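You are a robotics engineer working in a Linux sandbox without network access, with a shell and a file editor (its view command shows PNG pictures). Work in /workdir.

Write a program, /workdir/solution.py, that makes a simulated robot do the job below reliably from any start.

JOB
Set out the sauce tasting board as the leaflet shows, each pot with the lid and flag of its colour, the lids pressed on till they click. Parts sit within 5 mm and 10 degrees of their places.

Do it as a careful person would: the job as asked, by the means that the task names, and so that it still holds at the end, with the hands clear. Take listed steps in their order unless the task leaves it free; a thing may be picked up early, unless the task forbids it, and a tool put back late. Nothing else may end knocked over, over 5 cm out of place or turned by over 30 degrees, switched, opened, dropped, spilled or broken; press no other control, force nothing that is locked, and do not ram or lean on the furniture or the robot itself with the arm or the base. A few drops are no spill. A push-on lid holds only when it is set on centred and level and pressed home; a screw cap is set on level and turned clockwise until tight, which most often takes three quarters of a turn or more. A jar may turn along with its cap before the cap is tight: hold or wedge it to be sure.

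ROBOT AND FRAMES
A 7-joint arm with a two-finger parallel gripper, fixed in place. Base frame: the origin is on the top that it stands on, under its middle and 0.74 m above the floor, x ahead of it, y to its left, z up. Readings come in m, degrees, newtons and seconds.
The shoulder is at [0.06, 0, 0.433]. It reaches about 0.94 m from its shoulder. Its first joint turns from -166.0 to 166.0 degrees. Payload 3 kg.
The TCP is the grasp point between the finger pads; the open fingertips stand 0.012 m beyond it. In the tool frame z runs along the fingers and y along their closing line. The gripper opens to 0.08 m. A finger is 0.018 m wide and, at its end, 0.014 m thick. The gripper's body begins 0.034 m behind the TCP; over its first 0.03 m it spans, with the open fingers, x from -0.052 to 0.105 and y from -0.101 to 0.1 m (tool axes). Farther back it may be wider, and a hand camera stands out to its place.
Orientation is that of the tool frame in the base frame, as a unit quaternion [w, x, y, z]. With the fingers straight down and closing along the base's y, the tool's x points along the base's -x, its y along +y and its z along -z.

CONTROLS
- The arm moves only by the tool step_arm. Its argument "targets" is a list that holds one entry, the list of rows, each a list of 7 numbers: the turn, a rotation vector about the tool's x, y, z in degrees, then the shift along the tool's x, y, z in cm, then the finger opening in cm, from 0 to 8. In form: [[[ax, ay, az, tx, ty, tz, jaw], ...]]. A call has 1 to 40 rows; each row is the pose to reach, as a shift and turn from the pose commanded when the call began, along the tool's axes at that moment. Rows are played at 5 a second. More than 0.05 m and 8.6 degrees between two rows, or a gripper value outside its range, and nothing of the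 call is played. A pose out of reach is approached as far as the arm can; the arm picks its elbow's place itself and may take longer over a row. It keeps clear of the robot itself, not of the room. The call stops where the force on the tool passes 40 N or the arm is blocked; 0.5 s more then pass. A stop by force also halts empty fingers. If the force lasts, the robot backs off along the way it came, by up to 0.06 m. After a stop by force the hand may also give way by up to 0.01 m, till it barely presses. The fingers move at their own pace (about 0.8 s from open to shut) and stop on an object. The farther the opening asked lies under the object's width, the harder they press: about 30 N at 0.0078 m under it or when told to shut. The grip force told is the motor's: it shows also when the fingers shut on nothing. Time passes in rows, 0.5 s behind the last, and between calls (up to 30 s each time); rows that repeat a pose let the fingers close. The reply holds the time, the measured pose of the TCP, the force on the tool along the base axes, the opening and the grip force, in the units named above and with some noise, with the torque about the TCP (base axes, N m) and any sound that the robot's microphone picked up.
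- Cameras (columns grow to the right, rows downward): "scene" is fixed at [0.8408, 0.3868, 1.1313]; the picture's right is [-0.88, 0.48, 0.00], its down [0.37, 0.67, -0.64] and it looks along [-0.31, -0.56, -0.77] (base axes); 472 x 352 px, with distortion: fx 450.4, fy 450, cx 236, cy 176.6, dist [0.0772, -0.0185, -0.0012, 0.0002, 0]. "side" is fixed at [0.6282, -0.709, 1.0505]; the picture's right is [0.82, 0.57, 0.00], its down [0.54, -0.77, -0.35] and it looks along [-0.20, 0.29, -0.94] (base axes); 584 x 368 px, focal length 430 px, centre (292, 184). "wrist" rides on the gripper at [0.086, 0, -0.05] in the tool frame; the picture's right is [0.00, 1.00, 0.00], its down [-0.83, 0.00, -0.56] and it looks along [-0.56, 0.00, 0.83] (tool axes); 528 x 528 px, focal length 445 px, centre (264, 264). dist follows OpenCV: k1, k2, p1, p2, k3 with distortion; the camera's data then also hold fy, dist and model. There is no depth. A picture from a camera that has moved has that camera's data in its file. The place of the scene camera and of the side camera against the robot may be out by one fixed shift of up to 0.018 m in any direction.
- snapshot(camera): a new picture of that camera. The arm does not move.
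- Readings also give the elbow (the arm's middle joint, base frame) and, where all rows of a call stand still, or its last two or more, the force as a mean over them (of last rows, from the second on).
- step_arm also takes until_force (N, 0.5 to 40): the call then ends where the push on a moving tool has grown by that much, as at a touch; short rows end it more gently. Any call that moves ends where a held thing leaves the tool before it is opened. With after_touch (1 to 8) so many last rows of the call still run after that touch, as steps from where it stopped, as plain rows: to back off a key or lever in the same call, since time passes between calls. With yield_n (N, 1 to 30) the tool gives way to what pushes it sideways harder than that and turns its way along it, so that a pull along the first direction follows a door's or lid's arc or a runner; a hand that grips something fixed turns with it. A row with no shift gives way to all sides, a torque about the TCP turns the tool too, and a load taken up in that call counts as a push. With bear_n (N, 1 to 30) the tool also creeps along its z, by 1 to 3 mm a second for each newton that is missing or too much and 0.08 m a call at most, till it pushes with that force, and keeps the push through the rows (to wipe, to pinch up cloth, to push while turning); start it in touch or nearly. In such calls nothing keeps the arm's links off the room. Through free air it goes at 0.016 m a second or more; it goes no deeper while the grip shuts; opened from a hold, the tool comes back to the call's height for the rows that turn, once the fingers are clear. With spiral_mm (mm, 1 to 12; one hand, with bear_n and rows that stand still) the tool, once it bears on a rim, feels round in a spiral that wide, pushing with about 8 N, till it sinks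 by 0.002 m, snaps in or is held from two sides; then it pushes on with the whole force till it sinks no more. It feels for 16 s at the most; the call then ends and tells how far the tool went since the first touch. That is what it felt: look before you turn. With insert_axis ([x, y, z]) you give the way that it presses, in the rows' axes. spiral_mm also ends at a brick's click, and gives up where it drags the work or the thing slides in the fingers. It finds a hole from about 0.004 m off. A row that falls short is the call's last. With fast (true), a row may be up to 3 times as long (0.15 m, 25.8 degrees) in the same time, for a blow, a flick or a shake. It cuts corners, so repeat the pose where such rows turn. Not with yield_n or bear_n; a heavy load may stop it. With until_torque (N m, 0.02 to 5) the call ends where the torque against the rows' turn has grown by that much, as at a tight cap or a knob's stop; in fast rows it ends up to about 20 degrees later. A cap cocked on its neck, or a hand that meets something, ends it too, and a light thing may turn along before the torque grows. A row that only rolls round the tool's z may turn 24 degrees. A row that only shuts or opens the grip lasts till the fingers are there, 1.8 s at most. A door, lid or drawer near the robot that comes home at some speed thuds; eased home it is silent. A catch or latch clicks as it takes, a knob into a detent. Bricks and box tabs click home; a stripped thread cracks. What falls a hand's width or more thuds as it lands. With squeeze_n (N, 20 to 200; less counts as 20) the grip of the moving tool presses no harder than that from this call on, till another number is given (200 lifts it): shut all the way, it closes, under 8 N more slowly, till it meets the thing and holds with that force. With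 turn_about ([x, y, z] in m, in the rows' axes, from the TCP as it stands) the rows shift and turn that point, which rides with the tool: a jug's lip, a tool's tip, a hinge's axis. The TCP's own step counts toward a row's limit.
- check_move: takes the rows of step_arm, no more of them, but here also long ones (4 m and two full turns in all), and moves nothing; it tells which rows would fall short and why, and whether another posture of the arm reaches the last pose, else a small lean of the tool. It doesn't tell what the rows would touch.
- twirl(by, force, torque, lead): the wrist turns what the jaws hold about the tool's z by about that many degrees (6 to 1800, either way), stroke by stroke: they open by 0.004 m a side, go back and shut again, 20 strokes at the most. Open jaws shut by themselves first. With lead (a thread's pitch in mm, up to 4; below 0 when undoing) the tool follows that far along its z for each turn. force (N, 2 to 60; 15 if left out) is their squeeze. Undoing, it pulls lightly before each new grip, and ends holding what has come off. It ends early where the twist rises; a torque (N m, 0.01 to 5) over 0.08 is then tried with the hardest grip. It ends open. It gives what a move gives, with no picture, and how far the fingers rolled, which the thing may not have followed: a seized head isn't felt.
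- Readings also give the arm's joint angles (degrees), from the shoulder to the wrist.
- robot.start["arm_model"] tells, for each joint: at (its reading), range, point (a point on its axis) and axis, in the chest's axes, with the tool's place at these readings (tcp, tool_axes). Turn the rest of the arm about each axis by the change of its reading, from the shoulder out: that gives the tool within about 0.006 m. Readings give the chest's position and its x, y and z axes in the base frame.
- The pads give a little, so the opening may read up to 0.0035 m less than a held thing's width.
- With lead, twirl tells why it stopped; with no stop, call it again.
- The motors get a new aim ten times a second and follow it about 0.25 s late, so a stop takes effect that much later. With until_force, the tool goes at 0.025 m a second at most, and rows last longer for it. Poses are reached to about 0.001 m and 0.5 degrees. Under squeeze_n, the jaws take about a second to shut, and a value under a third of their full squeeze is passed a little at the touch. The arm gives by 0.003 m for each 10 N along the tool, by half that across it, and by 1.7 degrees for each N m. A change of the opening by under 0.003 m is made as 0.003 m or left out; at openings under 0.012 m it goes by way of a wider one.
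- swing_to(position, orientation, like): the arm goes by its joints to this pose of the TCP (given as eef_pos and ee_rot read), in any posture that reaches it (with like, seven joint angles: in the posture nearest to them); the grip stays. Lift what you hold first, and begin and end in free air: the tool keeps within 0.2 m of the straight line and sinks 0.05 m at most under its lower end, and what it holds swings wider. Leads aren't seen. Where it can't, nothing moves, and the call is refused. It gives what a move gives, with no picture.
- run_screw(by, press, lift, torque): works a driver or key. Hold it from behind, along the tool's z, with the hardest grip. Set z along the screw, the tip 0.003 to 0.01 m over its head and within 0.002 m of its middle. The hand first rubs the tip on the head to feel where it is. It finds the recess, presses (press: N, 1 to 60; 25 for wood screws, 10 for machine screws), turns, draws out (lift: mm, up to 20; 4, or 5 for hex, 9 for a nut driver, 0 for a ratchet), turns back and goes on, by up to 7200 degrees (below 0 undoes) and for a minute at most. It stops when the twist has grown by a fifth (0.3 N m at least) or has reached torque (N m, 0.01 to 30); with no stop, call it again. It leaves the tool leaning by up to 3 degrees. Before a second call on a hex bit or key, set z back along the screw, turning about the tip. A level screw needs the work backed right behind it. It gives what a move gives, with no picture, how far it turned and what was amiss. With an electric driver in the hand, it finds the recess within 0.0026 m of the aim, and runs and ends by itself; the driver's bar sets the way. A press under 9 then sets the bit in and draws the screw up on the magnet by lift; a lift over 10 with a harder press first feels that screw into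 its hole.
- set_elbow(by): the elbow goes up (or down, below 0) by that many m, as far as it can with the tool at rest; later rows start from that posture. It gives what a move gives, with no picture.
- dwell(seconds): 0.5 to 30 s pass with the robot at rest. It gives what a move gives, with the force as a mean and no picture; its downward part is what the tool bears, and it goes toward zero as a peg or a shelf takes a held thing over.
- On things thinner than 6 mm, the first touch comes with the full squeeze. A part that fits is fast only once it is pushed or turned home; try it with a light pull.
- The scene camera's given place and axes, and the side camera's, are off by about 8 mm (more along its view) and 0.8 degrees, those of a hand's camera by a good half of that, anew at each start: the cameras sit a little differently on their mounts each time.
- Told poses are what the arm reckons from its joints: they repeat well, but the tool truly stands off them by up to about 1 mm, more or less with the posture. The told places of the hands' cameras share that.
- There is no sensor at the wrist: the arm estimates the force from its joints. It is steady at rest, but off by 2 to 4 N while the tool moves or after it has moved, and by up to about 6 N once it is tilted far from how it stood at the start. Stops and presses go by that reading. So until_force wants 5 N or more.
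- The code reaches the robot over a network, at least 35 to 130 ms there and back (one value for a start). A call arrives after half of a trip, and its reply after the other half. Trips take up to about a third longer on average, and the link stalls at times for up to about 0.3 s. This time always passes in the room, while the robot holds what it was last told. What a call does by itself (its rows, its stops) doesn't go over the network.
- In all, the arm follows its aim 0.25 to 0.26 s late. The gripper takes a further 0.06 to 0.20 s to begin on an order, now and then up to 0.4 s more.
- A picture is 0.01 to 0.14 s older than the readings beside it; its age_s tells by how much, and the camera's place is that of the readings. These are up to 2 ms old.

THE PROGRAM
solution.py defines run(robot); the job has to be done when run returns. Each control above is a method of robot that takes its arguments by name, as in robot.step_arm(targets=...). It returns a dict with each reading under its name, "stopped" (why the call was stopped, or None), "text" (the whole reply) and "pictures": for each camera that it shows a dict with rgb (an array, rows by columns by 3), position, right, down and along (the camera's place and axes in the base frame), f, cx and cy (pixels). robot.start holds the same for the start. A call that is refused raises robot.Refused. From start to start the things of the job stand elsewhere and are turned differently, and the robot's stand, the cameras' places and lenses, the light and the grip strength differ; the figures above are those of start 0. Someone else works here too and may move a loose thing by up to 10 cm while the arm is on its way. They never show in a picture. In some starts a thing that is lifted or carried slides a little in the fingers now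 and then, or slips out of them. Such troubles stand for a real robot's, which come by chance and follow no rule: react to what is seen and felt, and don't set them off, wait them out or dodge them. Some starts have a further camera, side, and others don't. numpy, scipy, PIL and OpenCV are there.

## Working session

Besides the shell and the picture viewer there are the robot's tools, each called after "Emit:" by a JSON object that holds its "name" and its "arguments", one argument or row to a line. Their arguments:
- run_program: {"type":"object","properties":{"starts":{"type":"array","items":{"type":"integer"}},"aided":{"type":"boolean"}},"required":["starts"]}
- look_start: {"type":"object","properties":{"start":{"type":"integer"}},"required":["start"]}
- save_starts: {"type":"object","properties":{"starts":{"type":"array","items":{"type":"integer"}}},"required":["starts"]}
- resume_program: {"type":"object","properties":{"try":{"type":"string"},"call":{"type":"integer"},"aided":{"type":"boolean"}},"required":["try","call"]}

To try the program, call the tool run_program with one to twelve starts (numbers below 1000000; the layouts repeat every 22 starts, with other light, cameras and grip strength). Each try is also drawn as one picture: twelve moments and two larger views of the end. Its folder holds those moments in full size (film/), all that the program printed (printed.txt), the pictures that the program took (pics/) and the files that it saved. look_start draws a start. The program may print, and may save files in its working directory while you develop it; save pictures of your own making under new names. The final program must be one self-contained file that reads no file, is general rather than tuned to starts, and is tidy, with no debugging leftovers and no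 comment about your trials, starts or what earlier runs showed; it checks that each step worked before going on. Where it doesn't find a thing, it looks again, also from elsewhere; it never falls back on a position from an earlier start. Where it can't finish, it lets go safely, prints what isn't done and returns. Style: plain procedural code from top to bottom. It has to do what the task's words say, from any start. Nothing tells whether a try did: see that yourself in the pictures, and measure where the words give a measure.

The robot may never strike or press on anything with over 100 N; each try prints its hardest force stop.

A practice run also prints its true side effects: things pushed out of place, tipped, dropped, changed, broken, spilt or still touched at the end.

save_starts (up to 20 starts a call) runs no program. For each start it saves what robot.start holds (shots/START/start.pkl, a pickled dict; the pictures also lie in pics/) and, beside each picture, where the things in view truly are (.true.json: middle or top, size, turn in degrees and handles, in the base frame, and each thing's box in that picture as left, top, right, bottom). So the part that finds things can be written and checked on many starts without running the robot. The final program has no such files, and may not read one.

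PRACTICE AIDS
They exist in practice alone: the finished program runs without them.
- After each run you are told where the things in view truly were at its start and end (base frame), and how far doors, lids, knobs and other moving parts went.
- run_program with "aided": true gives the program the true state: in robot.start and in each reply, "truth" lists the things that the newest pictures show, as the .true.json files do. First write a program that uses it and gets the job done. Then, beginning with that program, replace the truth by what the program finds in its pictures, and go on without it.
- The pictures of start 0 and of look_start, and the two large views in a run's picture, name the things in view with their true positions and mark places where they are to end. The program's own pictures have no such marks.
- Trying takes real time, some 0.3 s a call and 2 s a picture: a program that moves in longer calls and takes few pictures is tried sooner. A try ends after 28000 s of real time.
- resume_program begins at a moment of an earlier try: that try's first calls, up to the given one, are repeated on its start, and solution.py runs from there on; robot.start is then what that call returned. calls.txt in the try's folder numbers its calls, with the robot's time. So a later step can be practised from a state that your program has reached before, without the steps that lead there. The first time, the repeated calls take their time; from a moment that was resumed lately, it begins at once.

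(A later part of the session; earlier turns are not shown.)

```bash
cd /workdir && python3 rep.py 024 | sed -E 's/ !lose:\w+#[0-9]+//g; s/ !travel:#[0-9]+//g; s/ \[heard: thud#[0-9]+\]//g' | cut -c1-900
```

```text
0 | gP yP oP rP !chaos:yL#108 yL2 gL2 oL2 !confirm:rL#189 !chaos:rL#209 !insert:rL#211 !confirm:rL#227 rL rF !chaos:yF#281 !insert:yF#283 oF gF2 park:yF#330 !confirm:yF#344 yF !chaos:oC#415 !insert:oC#417 oC park:gC#445 park:gC#459 gC !chaos:bH#499 !insert:bH#501 !chaos:bH#529 !insert:bH#531 bH park:bH#561 !insert:bH#629 !put_aside:#629 park:bH#647 !confirm:bH#662 !insert:bH#724 !put_aside:#724 bH2 | 1704.3 #794 END [] real 2239s pics 187 swings 8
1 | oP gP rP park:yP#86 yP rL gL3 oL yL3 !chaos:yF#211 !insert:yF#213 rF gF oF park:yF#276 yF !chaos:gC#334 !insert:gC#336 oC gC bH bH | 915.7 #444 END [] real 1231s pics 104 swings 1
6 | !chaos:gP#42 !insert:gP#44 gP oP rP yP gL2 oL rL !chaos:yL#188 !insert:yL#190 yL !chaos:yF#228 !insert:yF#230 rF oF2 gF yF oC !chaos:gC#338 !insert:gC#340 !put_aside:#340 gC !chaos:bH#384 !insert:bH#386 bH park:bH#414 !confirm:bH#429 bH | 954.7 #487 END [] real 1205s pics 112 swings 4
8 | oP rP gP park:gC#79 yP !chaos:gL#120 !insert:gL#122 gL !chaos:oL#158 oL !confirm:rL#192 rL yL yF rF !chaos:gF#281 !insert:gF#283 oF park:gF#311 park:gF#343 gF gC park:oC#392 park:oC#406 oC bH !swingheld:#461 [out of reach#462] !!REFUSED:#463 [out of reach#464] !chaos:bH#464 !insert:bH#466 [out of reach#468] [out of reach#469] lost3:bH#478 lost9:bH#506 lost9:bH#534 | 1073.6 #537 END ['black_handle-'] real 1577s pics 125 swings 2
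11 | yP gP rP park:oP#86 !chaos:oP#93 park:oP#107 oP !chaos:oL#147 !insert:oL#149 rL3 !chaos:gL#192 gL2 yL yF rF oF gF [SLIP#321] !insert:gC#321 !chaos:gC#339 gC oC !chaos:bH#394 !insert:bH#396 !chaos:bH#418 !insert:bH#420 park:bH#432 [SLIP#443] park:bH#454 bH4 park:bH#495 !confirm:bH#499 park:bH#510 !confirm:bH#525 bH2 | 1236.7 #587 END ['orange_lid'] real 1783s pics 132 swings 2
13 | gP oP !chaos:rP#73 rP park:yP#104 yP !chaos:gL#143 gL !chaos:rL#164 !insert:rL#166 oL yL3 !chaos:rF#228 yF oF gF rF !chaos:gC#314 oC gC !chaos:bH#369 !insert:bH#371 !chaos:bH#395 [out of reach#400] park:bH#410 !confirm:bH#424 bH park:bH#450 !confirm:bH#454 park:bH#465 [out of reach#482] [out of reach#483] !confirm:bH#486 bH | 1225.5 #545 END ['red_lid'] real 1799s pics 122 swings 8
17 | yP !chaos:gP#56 !insert:gP#58 oP rP gP oL !chaos:rL#147 !insert:rL#149 rL2 !chaos:gL#191 !insert:gL#193 gL yL yF rF oF !chaos:gF#299 !insert:gF#301 oC !chaos:gC#338 [SLIP#360] !insert:gC#360 park:gC#372 gC !chaos:bH#409 bH bH | 974.8 #491 END [] real 1192s pics 110 swings 5
19 | rP gP yP !chaos:oP#90 oP oL !chaos:gL#128 !insert:gL#130 gL !chaos:rL#167 rL2 yL yF !chaos:rF#243 oF gF rF gC oC !chaos:bH#345 !chaos:bH#369 !insert:bH#371 lost3:bH#383 bH park:bH#430 !confirm:bH#445 bH10 | 1074.3 #531 END [] real 1458s pics 128 swings 3
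```

```bash
cd /workdir && wc -l src/* && cat build.py
```

```text
  218 src/a_base.py
  246 src/b_motion.py
  274 src/c_see.py
  307 src/d_parts.py
  252 src/f_plan.py
  290 src/g_job.py
   71 src/z_dev.py
   23 src/zz_chaos.py
 1681 total
import sys,glob,re
dev='final' not in sys.argv
parts=[open(f).read().strip('\n') for f in sorted(glob.glob('src/[a-y]_*.py'))]
s='\n\n\n'.join(parts)+'\n'
if dev: s+=open('src/z_dev.py').read()+(open('src/zz_chaos.py').read() if 'chaos' in sys.argv else '')
else: s=re.sub(r'.*S\.dbg.*\n','',s)
open('solution.py','w').write(s); compile(s,'solution.py','exec'); print(len(s.split('\n')),'lines')
```

```bash
cd /workdir && cat src/a_base.py src/b_motion.py
```

```text
"""Sets out the sauce tasting board in the leaflet's order: pots, lids, flags, cups, handles.

Lengths are in metres, angles in degrees, poses are 4x4 matrices in the base frame.
The board's frame lies on the table under its middle, x towards its labelled front, y along it.
A part's frame lies in the middle of its foot, z towards its top.
"""
import re
from itertools import product
from types import SimpleNamespace

import cv2
import numpy as np
from numpy.linalg import inv, norm
from scipy import ndimage
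from scipy.optimize import least_squares
from scipy.spatial.transform import Rotation

S = SimpleNamespace()


# ---------------------------------------------------------------- geometry

def shift(x=0.0, y=0.0, z=0.0):
    pose = np.eye(4)
    pose[:3, 3] = x, y, z
    return pose


def turn(x=0.0, y=0.0, z=0.0):
    pose = np.eye(4)
    pose[:3, :3] = cv2.Rodrigues(np.radians([float(x), float(y), float(z)]))[0]
    return pose


def nudge(six):
    """A small motion given as three millimetres and three degrees."""
    return shift(*np.asarray(six[:3]) / 1000) @ turn(*six[3:6])


def apply(pose, points):
    return np.asarray(points) @ pose[:3, :3].T + pose[:3, 3]


def rotvec(pose):
    return Rotation.from_matrix(pose[..., :3, :3]).as_rotvec(degrees=True)


def unit(vectors):
    return vectors / (norm(vectors, axis=-1, keepdims=True) + 1e-12)


def angle_between(a, b):
    return np.degrees(np.arccos(np.clip(unit(a) @ unit(b), -1, 1)))


def bearing_of(vector):
    return np.degrees(np.arctan2(vector[1], vector[0]))


def apart(a, b):
    return norm(a[:3, 3] - b[:3, 3])


def blend(a, b, share):
    step = inv(a) @ b
    return a @ shift(*step[:3, 3] * share) @ turn(*rotvec(step) * share)


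def ring(radius, z=0.0, count=60):
    a = np.arange(count) * 2 * np.pi / count
    return np.c_[radius * np.cos(a), radius * np.sin(a), np.full(count, z)]


def cone(low_radius, high_radius, low, high):
    return np.vstack([ring(low_radius, low), ring(high_radius, high)])


def grid(x0, x1, y0, y1, z0, z1, step=9.0):
    """Points that fill a box; by default only its corners."""
    axes = [np.linspace(a, b, int(np.ceil((b - a) / step)) + 1) for a, b in ((x0, x1), (y0, y1), (z0, z1))]
    return np.stack(np.meshgrid(*axes, indexing="ij"), -1).reshape(-1, 3)


def slab(half_x, half_y, low, high):
    return grid(-half_x, half_x, -half_y, half_y, low, high)


def first_item(pair):
    return pair[0]


def tilt(pose):
    return angle_between(pose[:3, 2], UP)


def stood_up(pose):
    """The pose's orientation, turned the shortest way until its z points up."""
    axis = unit(np.cross(pose[:3, 2], UP))
    return turn(*axis * tilt(pose)) @ shift(*-pose[:3, 3]) @ pose


UP = np.array([0.0, 0.0, 1.0])
DOWN = turn(y=180)
SHOULDER = np.array([0.06, 0.0, 0.433])
LENS = shift(0.086, 0, -0.05) @ turn(y=-34.25) @ turn(z=90)


# ---------------------------------------------------------------- the kit

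MAT_TOP, WELL_FLOOR, BOARD_TOP, POT_RIM, LID_SEAT = 0.010, 0.022, 0.036, 0.064, 0.056
POT_ROW, FLAG_ROW, CUP_ROW = 0.042, -0.006, -0.048
COLUMN = {"yellow": -0.108, "orange": -0.036, "red": 0.036, "green": 0.108}
CUP_COLUMN = {"green": -0.072, "orange": 0.072}
HANDLE_COLUMN = (-0.156, 0.156)

STAND = (-0.3, 0.147, -0.135, 0.228, 0, 0.101)
MAT = (-0.105, 0.215, -0.38, 0.38)
FLAG_RACK = (0.152, 0.178, -0.125, 0.125, -1, 0.032)
HANDLE_RACK = (-0.089, 0.015, 0.225, 0.335, -1, 0.024)
TRAY = (-0.157, -0.031, 0.41, 0.611, -1, 0.013, 0.015)
TRAY_FOOD = (-0.145, -0.045, 0.43, 0.61, -1, 0.045, 0.018)

BAR = shift(z=0.064) @ turn(y=90)
ROUND = ("pot", "lid", "cup")
BODIES = {"pot": [cone(0.0188, 0.02305, 0.0012, 0.0335), cone(0.02, 0.0255, 0, 0.042)],
          "lid": [cone(0.02895, 0.02905, 0, 0.0105)],
          "cup": [cone(0.0185, 0.023, 0, 0.06)],
          "flag": [slab(0.00195, 0.0178, 0.0562, 0.0798), np.vstack([slab(0.002, 0.005, 0.0018, 0.056), slab(0.001, 0.0038, 0, 0)])],
          "handle": [apply(BAR, cone(0.007, 0.007, -0.052, 0.052)),
                     *(np.vstack([cone(0.004, 0.004, 0.0012, 0.057), ring(0.0028)]) + [x, 0, 0] for x in (-0.04, 0.04))]}
RIMS = {"pot": (ring(0.0195), ring(0.02305, 0.0335)), "lid": (ring(0.029), ring(0.029, 0.0105)),
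        "cup": (ring(0.0185), ring(0.021, 0.06))}
STICKS = cone(0.02, 0.022, 0.06, 0.091)
LYING = {"pot": turn(y=82.5), "cup": turn(y=85.7), "flag": turn(y=90), "handle": turn(x=87.3)}
HEART = {"pot": 0.028, "lid": 0.007, "cup": 0.04, "flag": 0.064, "handle": 0.064}
FILLING = {kind: np.vstack([(1 - share) * body + share * np.roll(body, len(body) // 2 + 1, 0)
                            for body in bodies + [STICKS] * (kind == "cup") for share in (0, 0.2, 0.4)])
           for kind, bodies in BODIES.items()}


def kit():
    """The parts in the leaflet's order, each with its place on the board."""
    places = [("pot", colour, shift(POT_ROW, y, WELL_FLOOR)) for colour, y in COLUMN.items()]
    places += [("lid", colour, shift(POT_ROW, y, LID_SEAT)) for colour, y in COLUMN.items()]
    places += [("flag", colour, shift(FLAG_ROW, y, WELL_FLOOR)) for colour, y in COLUMN.items()]
    places += [("cup", colour, shift(CUP_ROW, y, WELL_FLOOR)) for colour, y in CUP_COLUMN.items()]
    places += [("handle", "black", shift(0, y, WELL_FLOOR)) for y in HANDLE_COLUMN]
    return [SimpleNamespace(kind=kind, colour=colour, place=place, pose=None, hints=[], doubted=None,
                            pressed=False, upside_down=False, misfits=0) for kind, colour, place in places]


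def partner(part, kind):
    """The other part of that kind which has this one's colour, if there is one."""
    return next((other for other in S.parts if other is not part and (other.kind, other.colour) == (kind, part.colour)), None)


def heart(kind, pose):
    """The middle of a part's coloured bulk."""
    return apply(pose, UP * HEART[kind])


# ---------------------------------------------------------------- arm model

def forward(joints):
    """Tool poses, joint places and joint axes for rows of joint angles."""
    model, chest = S.robot.start["arm_model"], np.array(S.robot.start["chest position"])
    poses = np.tile(np.eye(4), (len(joints), 1, 1))
    places, axes = [], []
    for j in range(7):
        axis, place = unit(np.array(model["axis"][j])), chest + model["point"][j]
        places.append(poses[:, :3, :3] @ place + poses[:, :3, 3])
        axes.append(poses[:, :3, :3] @ axis)
        cross = np.cross(np.eye(3), axis)
        a = np.radians(joints[:, j] - model["at"][j])[:, None, None]
        step = np.tile(np.eye(4), (len(joints), 1, 1))
        step[:, :3, :3] += np.sin(a) * cross + (1 - np.cos(a)) * (cross @ cross)
        step[:, :3, 3] = place - step[:, :3, :3] @ place
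        poses = poses @ step
    home = shift(*chest + model["tcp"])
    home[:3, :3] = Rotation.from_matrix(np.array(model["tool_axes"]).T).as_matrix()
    return poses @ home, np.stack(places, 1), np.stack(axes, 1)


def solve_joints(goals, joints):
    """Joint angles near the given ones that reach the tool poses, and the strain of each (inf: out of reach)."""
    low, high = np.array(S.robot.start["arm_model"]["range"]).T
    easy_low, easy_high = low + [25, 89, 100, 36, 40, 20, 32], high - [25, 8, 100, 7, 40, 20, 32]
    habit = np.array([0, 0, 0.01, 0, 0.002, 0, 0])
    for weight in np.r_[np.geomspace(10, 1500, 26), [1500] * 8]:
        poses, places, axes = forward(joints)
        miss = np.c_[goals[:, :3, 3] - poses[:, :3, 3],
                     0.2 * np.radians(rotvec(goals[:, :3, :3] @ poses[:, :3, :3].transpose(0, 2, 1)))]
        slope = np.radians(weight) * np.concatenate([np.cross(axes, poses[:, None, :3, 3] - places), 0.2 * axes], 2)
        beyond = joints - np.clip(joints, easy_low, easy_high)
        stiff = (beyond != 0) / np.where(beyond > 0, np.minimum(high - easy_high, 18), 18)
        damping = 2e-4 + 2e-4 * weight ** 2 * norm(miss, axis=1, keepdims=True)
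        normal = slope @ slope.transpose(0, 2, 1) + (stiff ** 2 + habit ** 2 + damping)[:, :, None] * np.eye(7)
        pull = (slope @ miss[:, :, None])[:, :, 0] * weight - stiff ** 2 * beyond - habit ** 2 * joints
        step = np.linalg.solve(normal, pull[:, :, None])[:, :, 0]
        joints = joints + step / np.maximum(1, np.abs(step).max(1, keepdims=True) / 25)
    strain = ((stiff * beyond) ** 2 + (habit * joints) ** 2).sum(1)
    good = (norm(miss, axis=1) < 0.001) & (joints > low + 1).all(1) & (joints < high - 1).all(1) & (joints[:, 1] > -33)
    return joints, np.where(good, strain, np.inf)


def postures(goals):
    """Elbow-up joint angles for tool poses, and their strains. Near its stops the last joint is tried both ways round."""
    goals, count = np.array(goals), len(goals)
    bearing = np.degrees(np.arctan2(goals[:, 1, 3], goals[:, 0, 3] - SHOULDER[0]))
    heading = np.degrees(np.arctan2(-goals[:, 1, 0] - goals[:, 0, 1], goals[:, 1, 1] - goals[:, 0, 0]))
    starts, roll = np.tile([0.0, 25, 0, 120, 0, 35, 0], (count, 1)), (bearing - heading + 225) % 360 - 180
    starts[:, 0], starts[:, 6] = bearing, roll - 45
    twice = np.flatnonzero(np.abs(roll) > 150)
    others = starts[twice] - 360 * np.outer(np.sign(roll[twice]), np.eye(7)[6])
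    joints, strains = solve_joints(np.vstack([goals, goals[twice]]), np.vstack([starts, others]))
    chosen = np.arange(count)
    chosen[twice] = np.where(strains[count:] < strains[twice], count + np.arange(len(twice)), twice)
    return joints[chosen], strains[chosen]
# ---------------------------------------------------------------- moving

def take_reading(reply):
    """Notes the tool's pose, a click, and whether the held part has left the fingers."""
    w, x, y, z = reply["ee_rot"]
    S.reply = reply
    S.tool = shift(*reply["eef_pos"])
    S.tool[:3, :3] = Rotation.from_quat([x, y, z, w]).as_matrix()
    S.clicked = S.clicked or bool(re.search(r"heard.*(snap|click)", reply["text"]))
    if S.held and ("left the tool" in reply["text"] or reply["width"] < S.width / 2):
        lose(S.held)


def lose(part):
    """Notes that the part is not where it was believed to be, but likely somewhere under the hand."""
    S.held, part.pose, part.hints = None, None, [S.tool[:3, 3] * [1, 1, 0] + BOARD_TOP * UP]


def rows_for(poses):
    """Poses as rows from the present aim, their turns running on past half a turn."""
    rows, before = [], np.zeros(3)
    for step in inv(S.aim) @ poses:
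        short = rotvec(step)
        before = min(short, short - 360 * unit(short), key=lambda angles: norm(angles - before))
        rows.append([*before.tolist(), *(step[:3, 3] * 100).tolist(), float(S.jaw * 100)])
    return [rows]


def play(poses, **options):
    """Runs the tool through the poses, one a row. False if it was stopped or fell short."""
    while poses:
        count = 1
        while count < min(40, len(poses)) and norm(rotvec(inv(S.aim) @ poses[count])) < 165:
            count += 1
        take_reading(S.robot.step_arm(targets=rows_for(poses[:count]), **options))
        if S.reply["stopped"] or "out of reach" in S.reply["text"]:
            S.aim = S.tool
            return False
        S.aim, poses = poses[count - 1], poses[count:]
    return True


def in_rows(corners, pace):
    """Cuts a path into rows of at most pace metres and 8 degrees, eased at both ends."""
    sizes = [max(apart(a, b) / pace, norm(rotvec(inv(a) @ b)) / 8, 1e-6) for a, b in zip(corners, corners[1:])]
    marks = np.r_[0, np.cumsum(sizes)]
    speeds = np.r_[0.5, np.ones(int(marks[-1])), 0.5]
    rows = []
    for along in np.cumsum(speeds) / speeds.sum() * marks[-1]:
        k = min(np.searchsorted(marks, along) - 1, len(sizes) - 1)
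        rows.append(blend(corners[k], corners[k + 1], (along - marks[k]) / sizes[k]))
    return rows


def move(goal, pace=0.02, **options):
    return play(in_rows([S.aim, goal], pace) + [goal], **options)


def feel(path, pace, force, slack):
    """Follows the path until a touch. The force reading is rough, so a stop more than slack from its end is tried again."""
    held = S.held
    play(in_rows([S.aim] + path, pace) + path[-1:], until_force=force)
    if apart(S.tool, path[-1]) > slack and S.held is held:
        left = [pose for pose in path if pose[2, 3] < S.tool[2, 3]][:-1] + path[-1:]
        play(in_rows([S.aim] + left, pace) + path[-1:], until_force=force)
    return apart(S.tool, path[-1]) <= slack


def set_jaw(opening, **options):
    S.jaw = min(opening, 0.08)
    if not play([S.aim] * 7, **options):
        play([S.aim] * 7, **options)


# ---------------------------------------------------------------- keeping clear

def solid(frame, x0, x1, y0, y1, z0, z1, rounding=0.0):
    """A box whose upright edges may be rounded, up to a cylinder."""
    pose = frame @ shift((x0 + x1) / 2, (y0 + y1) / 2, (z0 + z1) / 2)
    return SimpleNamespace(inverse=inv(pose), half=np.array([x1 - x0, y1 - y0, z1 - z0]) / 2, rounding=rounding)


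def drum(frame, radius, z0, z1):
    return solid(frame, -radius, radius, -radius, radius, z0, z1, radius)


def distance(points, body):
    """From each point to the solid; below zero inside it."""
    x, y, z = (np.abs(apply(body.inverse, points)) - body.half + [body.rounding, body.rounding, 0]).T
    side = np.hypot(np.maximum(x, 0), np.maximum(y, 0)) + np.minimum(np.maximum(x, y), 0) - body.rounding
    return np.maximum(side, z)


def gaps(points, solids):
    """The least distance to each solid; exact only for the near ones."""
    rough = [distance(points[::13], body).min() for body in solids]
    return np.array([gap if gap > 0.06 else distance(points, body).min() for gap, body in zip(rough, solids)])


def part_solids(kind, pose):
    if kind == "flag":
        return [solid(pose, -0.002, 0.002, -0.018, 0.018, 0.055, 0.08), solid(pose, -0.002, 0.002, -0.005, 0.005, 0, 0.055)]
    if kind == "handle":
        return [drum(pose @ BAR, 0.007, -0.052, 0.052), *(drum(pose @ shift(x), 0.004, 0, 0.06) for x in (-0.04, 0.04))]
    drums = {"pot": [(0.0225, 0, 0.02), (0.0255, 0.02, 0.042)], "lid": [(0.029, 0, 0.012)],
             "cup": [(0.021, 0, 0.091), (0.023, 0.03, 0.06)]}
    return [drum(pose, *size) for size in drums[kind]]


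def supports():
    """What parts can rest on: table, mat, board, the racks of flags and handles."""
    return [solid(S.station, -2, 2, -2, 2, -1, 0), solid(S.station, *MAT, -1, MAT_TOP),
            solid(S.board, -0.08, 0.08, -0.17, 0.17, -1, BOARD_TOP),
            solid(S.station, *FLAG_RACK), solid(S.station, *HANDLE_RACK)]


def surroundings():
    """The robot's stand, foot and post, and once they are found, the tray and the leaflet."""
    return [solid(np.eye(4), *STAND), drum(shift(0.05), 0.085, 0.1, 0.5), drum(shift(-0.18, 0.17), 0.06, 0, 1.5)] + S.beside


def obstacles(but=None):
    parts = [part for part in S.parts if part.pose is not None and part is not but and part is not S.held]
    return supports() + surroundings() + [body for part in parts for body in part_solids(part.kind, part.pose)]


def skin(*limits, step=0.01):
    """Points on the faces of a box."""
    points = grid(*limits, step)
    return points[((points == points.min(0)) | (points == points.max(0))).any(1)]


PALM = np.vstack([skin(-0.022, 0.022, -0.1, 0.1, -0.034, -0.034), skin(-0.029, 0.029, -0.103, 0.103, -0.11, -0.045),
                  skin(-0.053, -0.03, -0.02, 0.02, -0.08, -0.038), skin(0.03, 0.106, -0.016, 0.016, -0.075, -0.034),
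                  cone(0.085, 0.095, -0.11, -0.15), cone(0.06, 0.06, -0.2, -0.28)])
FINGER = np.vstack([grid(-0.009 - slant / 8, 0.009 + slant / 8, slant / 2, 0.014 + slant, z, z, 0.005)
                    for z in np.linspace(-0.032, 0.012, 10) for slant in [np.interp(z, [-0.03, -0.008], [0.014, 0])]])


def fingers(opening):
    return [(FINGER + [0, opening / 2, 0]) * [1, side, 1] for side in (1, -1)]


def hand(opening):
    return np.vstack([PALM, *fingers(opening)])


def swept(points, poses):
    return np.vstack([apply(pose, points) for pose in poses])


def within_reach(pose):
    """The pose, moved out or in until the wrist is neither too near to the shoulder nor too far from it."""
    along = pose[:3, 2]
    flange = pose[:3, 3] - 0.207 * along - SHOULDER
    outward = unit(flange * [1, 1, 0])
    wrist = flange - 0.088 * unit(outward - outward @ along * along)
    folded, leant_back, far = np.sqrt(np.maximum(np.array([0.235, 0.393, 0.705]) ** 2 - (wrist[2] - [0, 0.325, 0]) ** 2, 0))
    return shift(*outward * (np.clip(wrist @ outward, max(folded, leant_back - 0.03), far) - wrist @ outward)) @ pose


def raised(pose, height):
    """The pose drawn back and up to at least that height."""
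    way = unit(UP - pose[:3, 2])
    return within_reach(shift(*way * max(0, height - pose[2, 3]) / way[2]) @ pose)


def polar(pose, last_joint):
    """A tool pose as bearing, radius and height from the shoulder, two leans, and the roll nearest to the last joint's angle."""
    x, y, z = pose[:3, 3] - SHOULDER
    bearing = bearing_of([x, y])
    leant = turn(z=-bearing) @ pose @ DOWN
    roll = last_joint + (180 - rotvec(stood_up(leant))[2] - last_joint) % 360 - 180
    return np.r_[bearing, np.hypot(x, y), z, rotvec(leant @ inv(stood_up(leant)))[:2], roll]


def across(first, last):
    """Poses that lead round the shoulder from one to the other, rolling the way that the last joint can."""
    ends = polar(first, S.reply["joint angles"][6]), polar(last, postures([last])[0][0, 6])
    count = 2 + int(np.abs((ends[1] - ends[0]) / [2, 0.02, 0.02, 6, 6, 12]).max())
    return [within_reach(shift(*SHOULDER) @ turn(z=bearing) @ shift(radius, 0, z) @ turn(*leans) @ turn(z=-roll) @ DOWN)
            for bearing, radius, z, *leans, roll in np.linspace(*ends, count)]


def way_up(pose, height, points, solids):
    """Poses that lead from this one up to the height: straight up, or slanting where the arm or the room call for it."""
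    rises = np.linspace(0, height - pose[2, 3], 5)[1:]
    outward = unit((pose[:3, 3] - SHOULDER) * [1, 1, 0])
    ways = (UP, 3 * UP - pose[:3, 2], UP - pose[:3, 2], 5 * UP + outward, 2 * UP + outward)
    paths = [[shift(*way / way[2] * rise) @ pose for rise in rises] for way in ways]
    paths.append([raised(pose, pose[2, 3] + rise) for rise in rises])
    strains = np.minimum(postures(np.vstack(paths))[1], 100).reshape(len(paths), -1).mean(1)
    room = [min(gaps(swept(points, path), solids).min(), 0.008) for path in paths]
    return paths[np.argmax(room - 0.0005 * strains - 0.0002 * np.arange(len(paths)))]


def route(goal):
    """Up, across and down, at the first height that clears everything."""
    points, solids, lowest = hand(max(S.jaw, S.reply["width"])), obstacles(), 0.14
    if S.held:
        points = np.vstack([points, apply(inv(S.grip), FILLING[S.held.kind])])
        lowest = 0.19 * any(part.pose is None for part in S.parts)
    best = (-np.inf, None)
    for height in max(lowest, S.aim[2, 3], goal[2, 3]) + np.arange(0, 0.21, 0.015):
        up, down = (way_up(pose, height, points, solids) for pose in (S.aim, goal))
        path = up + across(up[-1], down[-1]) + down[::-1]
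        room = gaps(swept(points, path[3:-3]), solids).min()
        best = max(best, (room - 0.02 * height, path), key=first_item)
        if room > 0.016:
            break
    return best[1] + [goal]


def can_follow(path):
    return "fall short" not in S.robot.check_move(targets=rows_for(path[:-3:1 + len(path) // 30] + path[-3:]))["text"]


def swing(goal):
    """Goes by the joints, high over the table, into an easy posture."""
    over = raised(goal, 0.3)
    x, y, z, w = Rotation.from_matrix(over[:3, :3]).as_quat().tolist()
    joints, strain = postures([over])
    play(in_rows([S.aim] + route(raised(S.aim, 0.3)), 0.04))
    try:
        take_reading(S.robot.swing_to(position=over[:3, 3].tolist(), orientation=[w, x, y, z],
                                      **({"like": joints[0].tolist()} if strain[0] < np.inf else {})))
    except S.robot.Refused:
        return
    S.aim = S.tool


def travel(goal):
    """Takes the tool to a pose in free air, anew where the arm shied from its own body. True if it got there with what it held."""
    held = S.held
    for _ in range(3):
        S.aim = S.tool
        path = route(goal)
        _, lean, upper_roll, _, lower_roll, _, _ = S.reply["joint angles"]
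        twisted = not held and (abs(upper_roll) > (20 if lean < -20 else 45) or abs(lower_roll) > 110)
        if twisted or not can_follow(path):
            swing(goal)
            path = route(goal)
        play(in_rows([S.aim] + path, 0.03 if held else 0.045) + [goal])
        if S.held is not held or "robot's body" not in (S.reply["stopped"] or ""):
            break
    return apart(S.tool, goal) < 0.01 and S.held is held
```

```bash
cd /workdir && cat src/f_plan.py
```

```text
# ---------------------------------------------------------------- choosing a grip

def grip_sites(kind, fine):
    """Where the fingers can close on a part, and how far the hand may lean there.

    back: the grasp point stays that far short. thin: the part's axis along which the fingertips have only that much room.
    """
    def site(pivot, width, leans, cost=0.0, back=0.0, thin=None):
        return SimpleNamespace(pivot=pivot, width=width, leans=leans, cost=cost, back=back, thin=thin)

    further = []
    if kind == "pot":
        usual = [site(shift(z=0.034), 0.051, (0, 135)), site(shift(z=0.043), 0.051, (0, 60), 1)]
        further = [site(shift(z=z), 0.051, (0, 135), 2, 0.006) for z in (0.028, 0.038)]
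    elif kind == "cup":
        usual = [site(shift(z=0.057), 0.046, (0, 70)), site(shift(z=0.047), 0.046, (0, 140), 1, 0.002)]
        further = [site(shift(z=z), 0.046, (0, 150), 2, 0.006) for z in (0.02, 0.032, 0.047)]
    elif kind == "lid":
        usual = [site(shift(z=0.0073), 0.058, (0, 35), thin=(2, 0.0045))]
        further = [site(shift(z=0.0095), 0.058, (0, 45), 2, thin=(2, 0.0045))]
    elif kind == "flag":
        usual = [site(shift(z=0.069) @ turn(z=90), 0.004, (0, 70))]
        usual += [site(shift(z=0.06), 0.035, (30, 65), 3, thin=(0, 0.001))]
    else:
        legs = [shift(x, 0, 0.032) @ turn(z=90) for x in (-0.04, 0.04)]
        usual = [site(shift(z=0.064) @ turn(x=roll), 0.013, (0, 0)) for roll in range(-48, 49, 6)]
        usual += [site(shift(z=0.064) @ turn(x=roll), 0.013, (1, 25), 2.5, 0.002) for roll in range(-48, 49, 12)]
        usual += [site(leg, 0.008, (36, 70), 4, thin=(1, 0.004)) for leg in legs]
    return usual + further if fine else usual


def ways_to_grip(kind, fine):
    """The tool at each site, leant about its closing line and drawn back until the part clears the palm.

    blind: the cost of the camera seeing the held part too nearly along its axis to line it up.
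    """
    ways = []
    for site in grip_sites(kind, fine):
        for lean in range(-144, 145, 6 if fine else 12):
            if not site.leans[0] <= abs(lean) <= site.leans[1]:
                continue
            pose, back = site.pivot @ DOWN @ turn(y=lean), site.back
            if site.thin:
                axis, room = site.thin
                back = 0.012 + (0.009 * abs(pose[axis, 0]) - room) / abs(pose[axis, 2])
            needed = -0.03 - apply(inv(pose), FILLING[kind])[:, 2].min()
            pose = pose @ shift(z=-max(back, needed))
            blind = np.clip((35 if kind == "handle" else 26) - angle_between((pose @ LENS)[:3, 3], UP), 0, 10) * 0.8
            if needed < 0.0095:
                ways.append(SimpleNamespace(pose=pose, width=site.width, cost=site.cost, blind=blind, fine=fine,
                                            opening=site.width + (0.009 if fine and kind in ROUND else 0.013),
                                            flat=bool(site.thin) and kind != "lid"))
    return ways


# Stretches that a fallen part can be taken by: the middle, the axis that they run along, and their thicknesses in mm.
LIMBS = {"flag": [((0, 0, z), 2, (4, 10, 0)) for z in (0.012, 0.027, 0.042)] + [((0, 0, 0.068), 2, (4, 35, 0))]
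         + [((0, y, 0.068), 1, (4, 0, 24)) for y in (-0.017, 0.017)],
         "handle": [((x, 0, 0.064), 0, (0, 13, 13)) for x in (-0.022, 0, 0.022)]
         + [((x, 0, z), 2, (8, 8, 0)) for x in (-0.04, 0.04) for z in (0.015, 0.04)]}


def ways_from_above(part):
    """Rough grips across each limb of a fallen part, also askew, as the closing fingers turn it square."""
    ways = []
    for middle, axis, sizes in LIMBS[part.kind]:
        pivot = inv(part.pose) @ shift(*apply(part.pose, middle)) @ turn(z=bearing_of(part.pose[:3, axis]))
        width = np.abs(pivot[:3, 1]) @ sizes / 1000
        for side, skew, lean, back in product((0, 180), (0, -18, 18, -36, 36), (0, -12, 12, -24, 24), (0.008, 0.0115)):
            ways.append(SimpleNamespace(pose=pivot @ turn(z=side + skew) @ DOWN @ turn(y=lean) @ shift(z=-back - abs(lean) / 6000),
                                        width=width, opening=width * (1 + abs(skew) / 180) + 0.009 + abs(skew) / 3000,
                                        cost=4 + abs(skew) / 12, blind=np.inf, fine=True, flat=True))
    return ways


def crowding(tool, joints, way, solids):
    """The cost of nearness to things, for the hand there and on its way in and out; inf if it would touch."""
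    lifted = shift(z=0.05) @ tool
    stops = [tool, tool @ shift(z=-0.03), tool @ shift(z=-0.06), shift(z=0.025) @ tool, lifted, raised(lifted, 0.17)]
    tips = gaps(swept(np.vstack(fingers(way.opening)), stops[:2]), solids)
    if tips[:2].min() < -0.0015 * way.flat or tips.min() < -0.0015 * (way.fine or way.flat):
        return np.inf
    elbow, wrist = forward(joints[None])[1][0, [3, 5]]
    palm = min(gaps(swept(PALM, stops), solids).min(), gaps(np.linspace(wrist, elbow, 66), S.beside).min() - 0.05)
    if palm < 0.001:
        return np.inf
    return 4 * max(0, 1 - tips[2:].min() / 0.005) ** 2 + 5 * max(0, 1 - palm / 0.016) ** 2


def holds(part, pose, ways, least_back=0.06):
    """For each way that works with the part at this pose: its cost, the way, and the best spin about the part's axis."""
    angles = bearing_of(pose[2]) + np.arange(0, 360, 6 if ways[0].fine else 15) if part.kind in ROUND else (0, 180)
    spins, solids = np.array([turn(z=angle) for angle in angles]), obstacles(but=part)
    tools = np.array([pose @ spins @ way.pose for way in ways])
    leans = np.degrees(np.arccos(np.clip(-tools[..., 2, 2], -1, 1)))
    usable = (leans < 70) & (tools[..., 2, 0] > -0.6) & (np.abs(tools[..., 2, 1]) < 0.75)
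    strains, joints = np.full(leans.shape, np.inf), np.zeros(leans.shape + (7,))
    if usable.any():
        joints[usable], strains[usable] = postures(tools[usable])
    extreme = (strains < np.inf) & (np.abs(joints[..., 3] - 115) > 35)
    if extreme.any():
        near, far, lifted = (postures(poses)[1] for poses in (
            tools[extreme] @ shift(z=-least_back), tools[extreme] @ shift(z=-0.06), shift(z=0.04) @ tools[extreme]))
        strains[extreme] += (np.minimum(far, near + 4) + lifted) / 4
    costs = 3 * strains + (leans / 40) ** 2 + (2 * tools[..., 2, 1]) ** 2 + ((joints[..., 6] + 45) / 300) ** 2
    costs += 2.5 * sum(norm((tools - failed) * [1, 1, 1, 20], axis=(2, 3)) < 0.5 for failed in S.failed)
    found = []
    for k, way in enumerate(ways):
        best = (np.inf, way, None)
        for i in np.argsort(costs[k]):
            if costs[k, i] < best[0]:
                cost = costs[k, i] + crowding(tools[k, i], joints[k, i], way, solids)
                best = min(best, (cost, way, spins[i]), key=first_item)
        found += [best] * (best[2] is not None)
    return found


def fallen(part):
    return part.kind in LIMBS and tilt(part.pose) > 15


def picks_for(part, fine):
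    """The holds on the part where it is now; fine adds the less usual ones."""
    rough = holds(part, part.pose, ways_from_above(part)) if fine and fallen(part) else []
    return holds(part, part.pose, ways_to_grip(part.kind, fine)) + sorted(rough, key=lambda hold: hold[0] + hold[1].cost)[:12]


def in_the_way(part, pose):
    """The other parts that take up the room of this one at that pose."""
    return [other for other in S.parts if other is not part and other.pose is not None and not in_place(other)
            and gaps(apply(pose, FILLING[part.kind]), part_solids(other.kind, other.pose)).min() < 0]


def plan_transfer(part, picks, stop=None):
    """The easiest of the picks with which the part can be put at the stop, else at its place; None if there is none."""
    final = stop is None
    target = S.board @ part.place if final else stop
    puts = holds(part, target, [way for _, way, _ in picks], 0.03) if picks and not in_the_way(part, target) else []
    return cheapest(SimpleNamespace(part=part, way=way, grip=spin @ way.pose, target=target @ last_spin @ inv(spin),
                                    cost=way.cost + (way.blind if final else 4) + cost + last_cost,
                                    put=insert if final else set_down)
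                    for cost, way, spin in picks for last_cost, last_way, last_spin in puts if last_way is way)


def cheapest(plans):
    return min((plan for plan in plans if plan and plan.cost < np.inf), key=lambda plan: plan.cost, default=None)


def free_spots(part, keep_off=SHOULDER):
    """Three roomy spots on the mat for the part that lie well within reach, if possible far from a point."""
    spots = apply(S.station, grid(MAT[0] + 0.04, MAT[1] - 0.05, MAT[2] + 0.04, MAT[3] - 0.04, MAT_TOP, MAT_TOP, 0.01))
    room = np.min([distance(spots + 0.004 * UP, body) for body in obstacles(but=part)[2:]], axis=0)
    awkward = (norm((spots - SHOULDER)[:, :2], axis=1) - 0.48) ** 2 + np.maximum(0, 0.18 - norm(spots - keep_off, axis=1))
    merit, best = np.where(room > 0.033, np.minimum(room, 0.085) - awkward, -np.inf), []
    while len(best) < 3 and merit.max() > -np.inf:
        best.append(spots[merit.argmax()])
        merit[norm(spots - best[-1], axis=1) < 0.09] = -np.inf
    return best


def resting_at(spot, kind, attitude):
    points = apply(attitude, FILLING[kind])
    return shift(*spot - [*(points.min(0) + points.max(0))[:2] / 2, points[:, 2].min()]) @ attitude


def plan_stopover(part, picks, spots):
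    """A plan that stands the part on one of the spots, or else lays it there, so that it can be taken on from there."""
    upright, ways = [np.eye(4)] * (part.kind in ROUND), ways_to_grip(part.kind, False)
    lies = fallen(part) or part.kind in LYING and tilt(part.pose) > 40
    lying = [turn(z=heading) @ LYING[part.kind] for heading in range(0, 360, 30) if lies]
    plans = []
    for attitudes in (upright, lying):
        for spot in spots:
            for attitude in attitudes:
                stop = carried = resting_at(spot, part.kind, attitude)
                if fallen(part):
                    heading = bearing_of(stop[:3, 2]) - bearing_of(part.pose[:3, 2])
                    carried = resting_at(spot + 0.005 * UP, part.kind, turn(z=heading) @ part.pose)
                clear = gaps(apply(stop, FILLING[part.kind]), obstacles(but=part)[2:]).min() > 0.004
                plan = clear and plan_transfer(part, picks, carried)
                later = holds(part, stop, ways) if plan else []
                standing = later and upright and attitudes is lying and plan_transfer(part, later, shift(*spot))
                onward = cheapest([plan_transfer(part, later), standing])
                if onward:
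                    plan.cost += onward.cost
                    plans.append(plan)
            if plans and attitudes is lying:
                break
        if plans:
            break
    return cheapest(plans)


def tipping(way):
    """Tool poses that turn a held lid over about the origin; none if this grip does not allow it.

    The lid's edge is pressed on the mat and drawn along until the lid stands. It stays so while the hand leans back,
    and then the hand's lean forward tips it well past upright.
    """
    held = shift(z=-0.0053) @ way.pose
    lean = np.degrees(np.arcsin(held[2, 0]))
    steps = ((-0.024, 0.03, 55), (-0.022, 0.025, 55), (-0.008, 0.025, 55), (0.002, 0.024, 5), (0, 0.04, 5), (-0.01, 0.04, 48))
    return [shift(x, 0, z) @ turn(y=angle - lean) @ held for x, z, angle in steps if lean < -10]


def plan_turning(lid, picks):
    """A plan that turns an upside-down lid over on a free spot."""
    plans = []
    for cost, way, spin in picks:
        steps = [SimpleNamespace(**{**vars(way), "pose": pose}) for pose in tipping(way)]
        for spot in free_spots(lid) * bool(steps):
            for last_cost, _, heading in holds(lid, shift(*spot), steps[:1]):
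                target = shift(*spot) @ heading
                if gaps(swept(hand(way.opening), [target @ step.pose for step in steps]), obstacles(but=lid)[2:]).min() > 0.005:
                    plans.append(SimpleNamespace(part=lid, way=way, grip=spin @ way.pose, target=target,
                                                 cost=way.cost + cost + last_cost + 4, put=turn_over))
    return cheapest(plans)


def plan_move(part, fine):
    """A plan that takes the part to its place, or a step nearer to it; None if there is none."""
    picks = picks_for(part, fine)
    direct = plan_turning(part, picks) if part.upside_down else plan_transfer(part, picks)
    if direct and (direct.cost < 8 or part.upside_down) or not picks:
        return direct
    return cheapest([direct, plan_stopover(part, picks, free_spots(part))])


def plan_swap(part):
    """For a fallen handle that can only be put into the other one's place: the first step of letting them change places."""
    twin = partner(part, part.kind)
    if not twin or twin.pose is None or not fallen(part):
        return None
    swap_places(part)
    present, twin.pose = twin.pose, None
    aside = plan_stopover(part, picks_for(part, True), free_spots(part))
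    twin.pose = present
    if not aside:
        swap_places(part)
    return aside and (plan_move(twin, False) or aside)


def plan_clearing(part):
    """A plan that sets aside the nearest loose part that keeps the hand from this one or from its place."""
    centre = heart(part.kind, part.pose)
    loose = [(norm(heart(other.kind, other.pose) - [centre, heart(part.kind, S.board @ part.place)], axis=1).min(), other)
             for other in S.parts if other is not part and other.pose is not None and not in_place(other)]
    for away, other in sorted(loose, key=first_item):
        plan = away < 0.14 and plan_stopover(other, picks_for(other, fallen(other)), free_spots(other, centre))
        if plan:
            return plan
    return None
```

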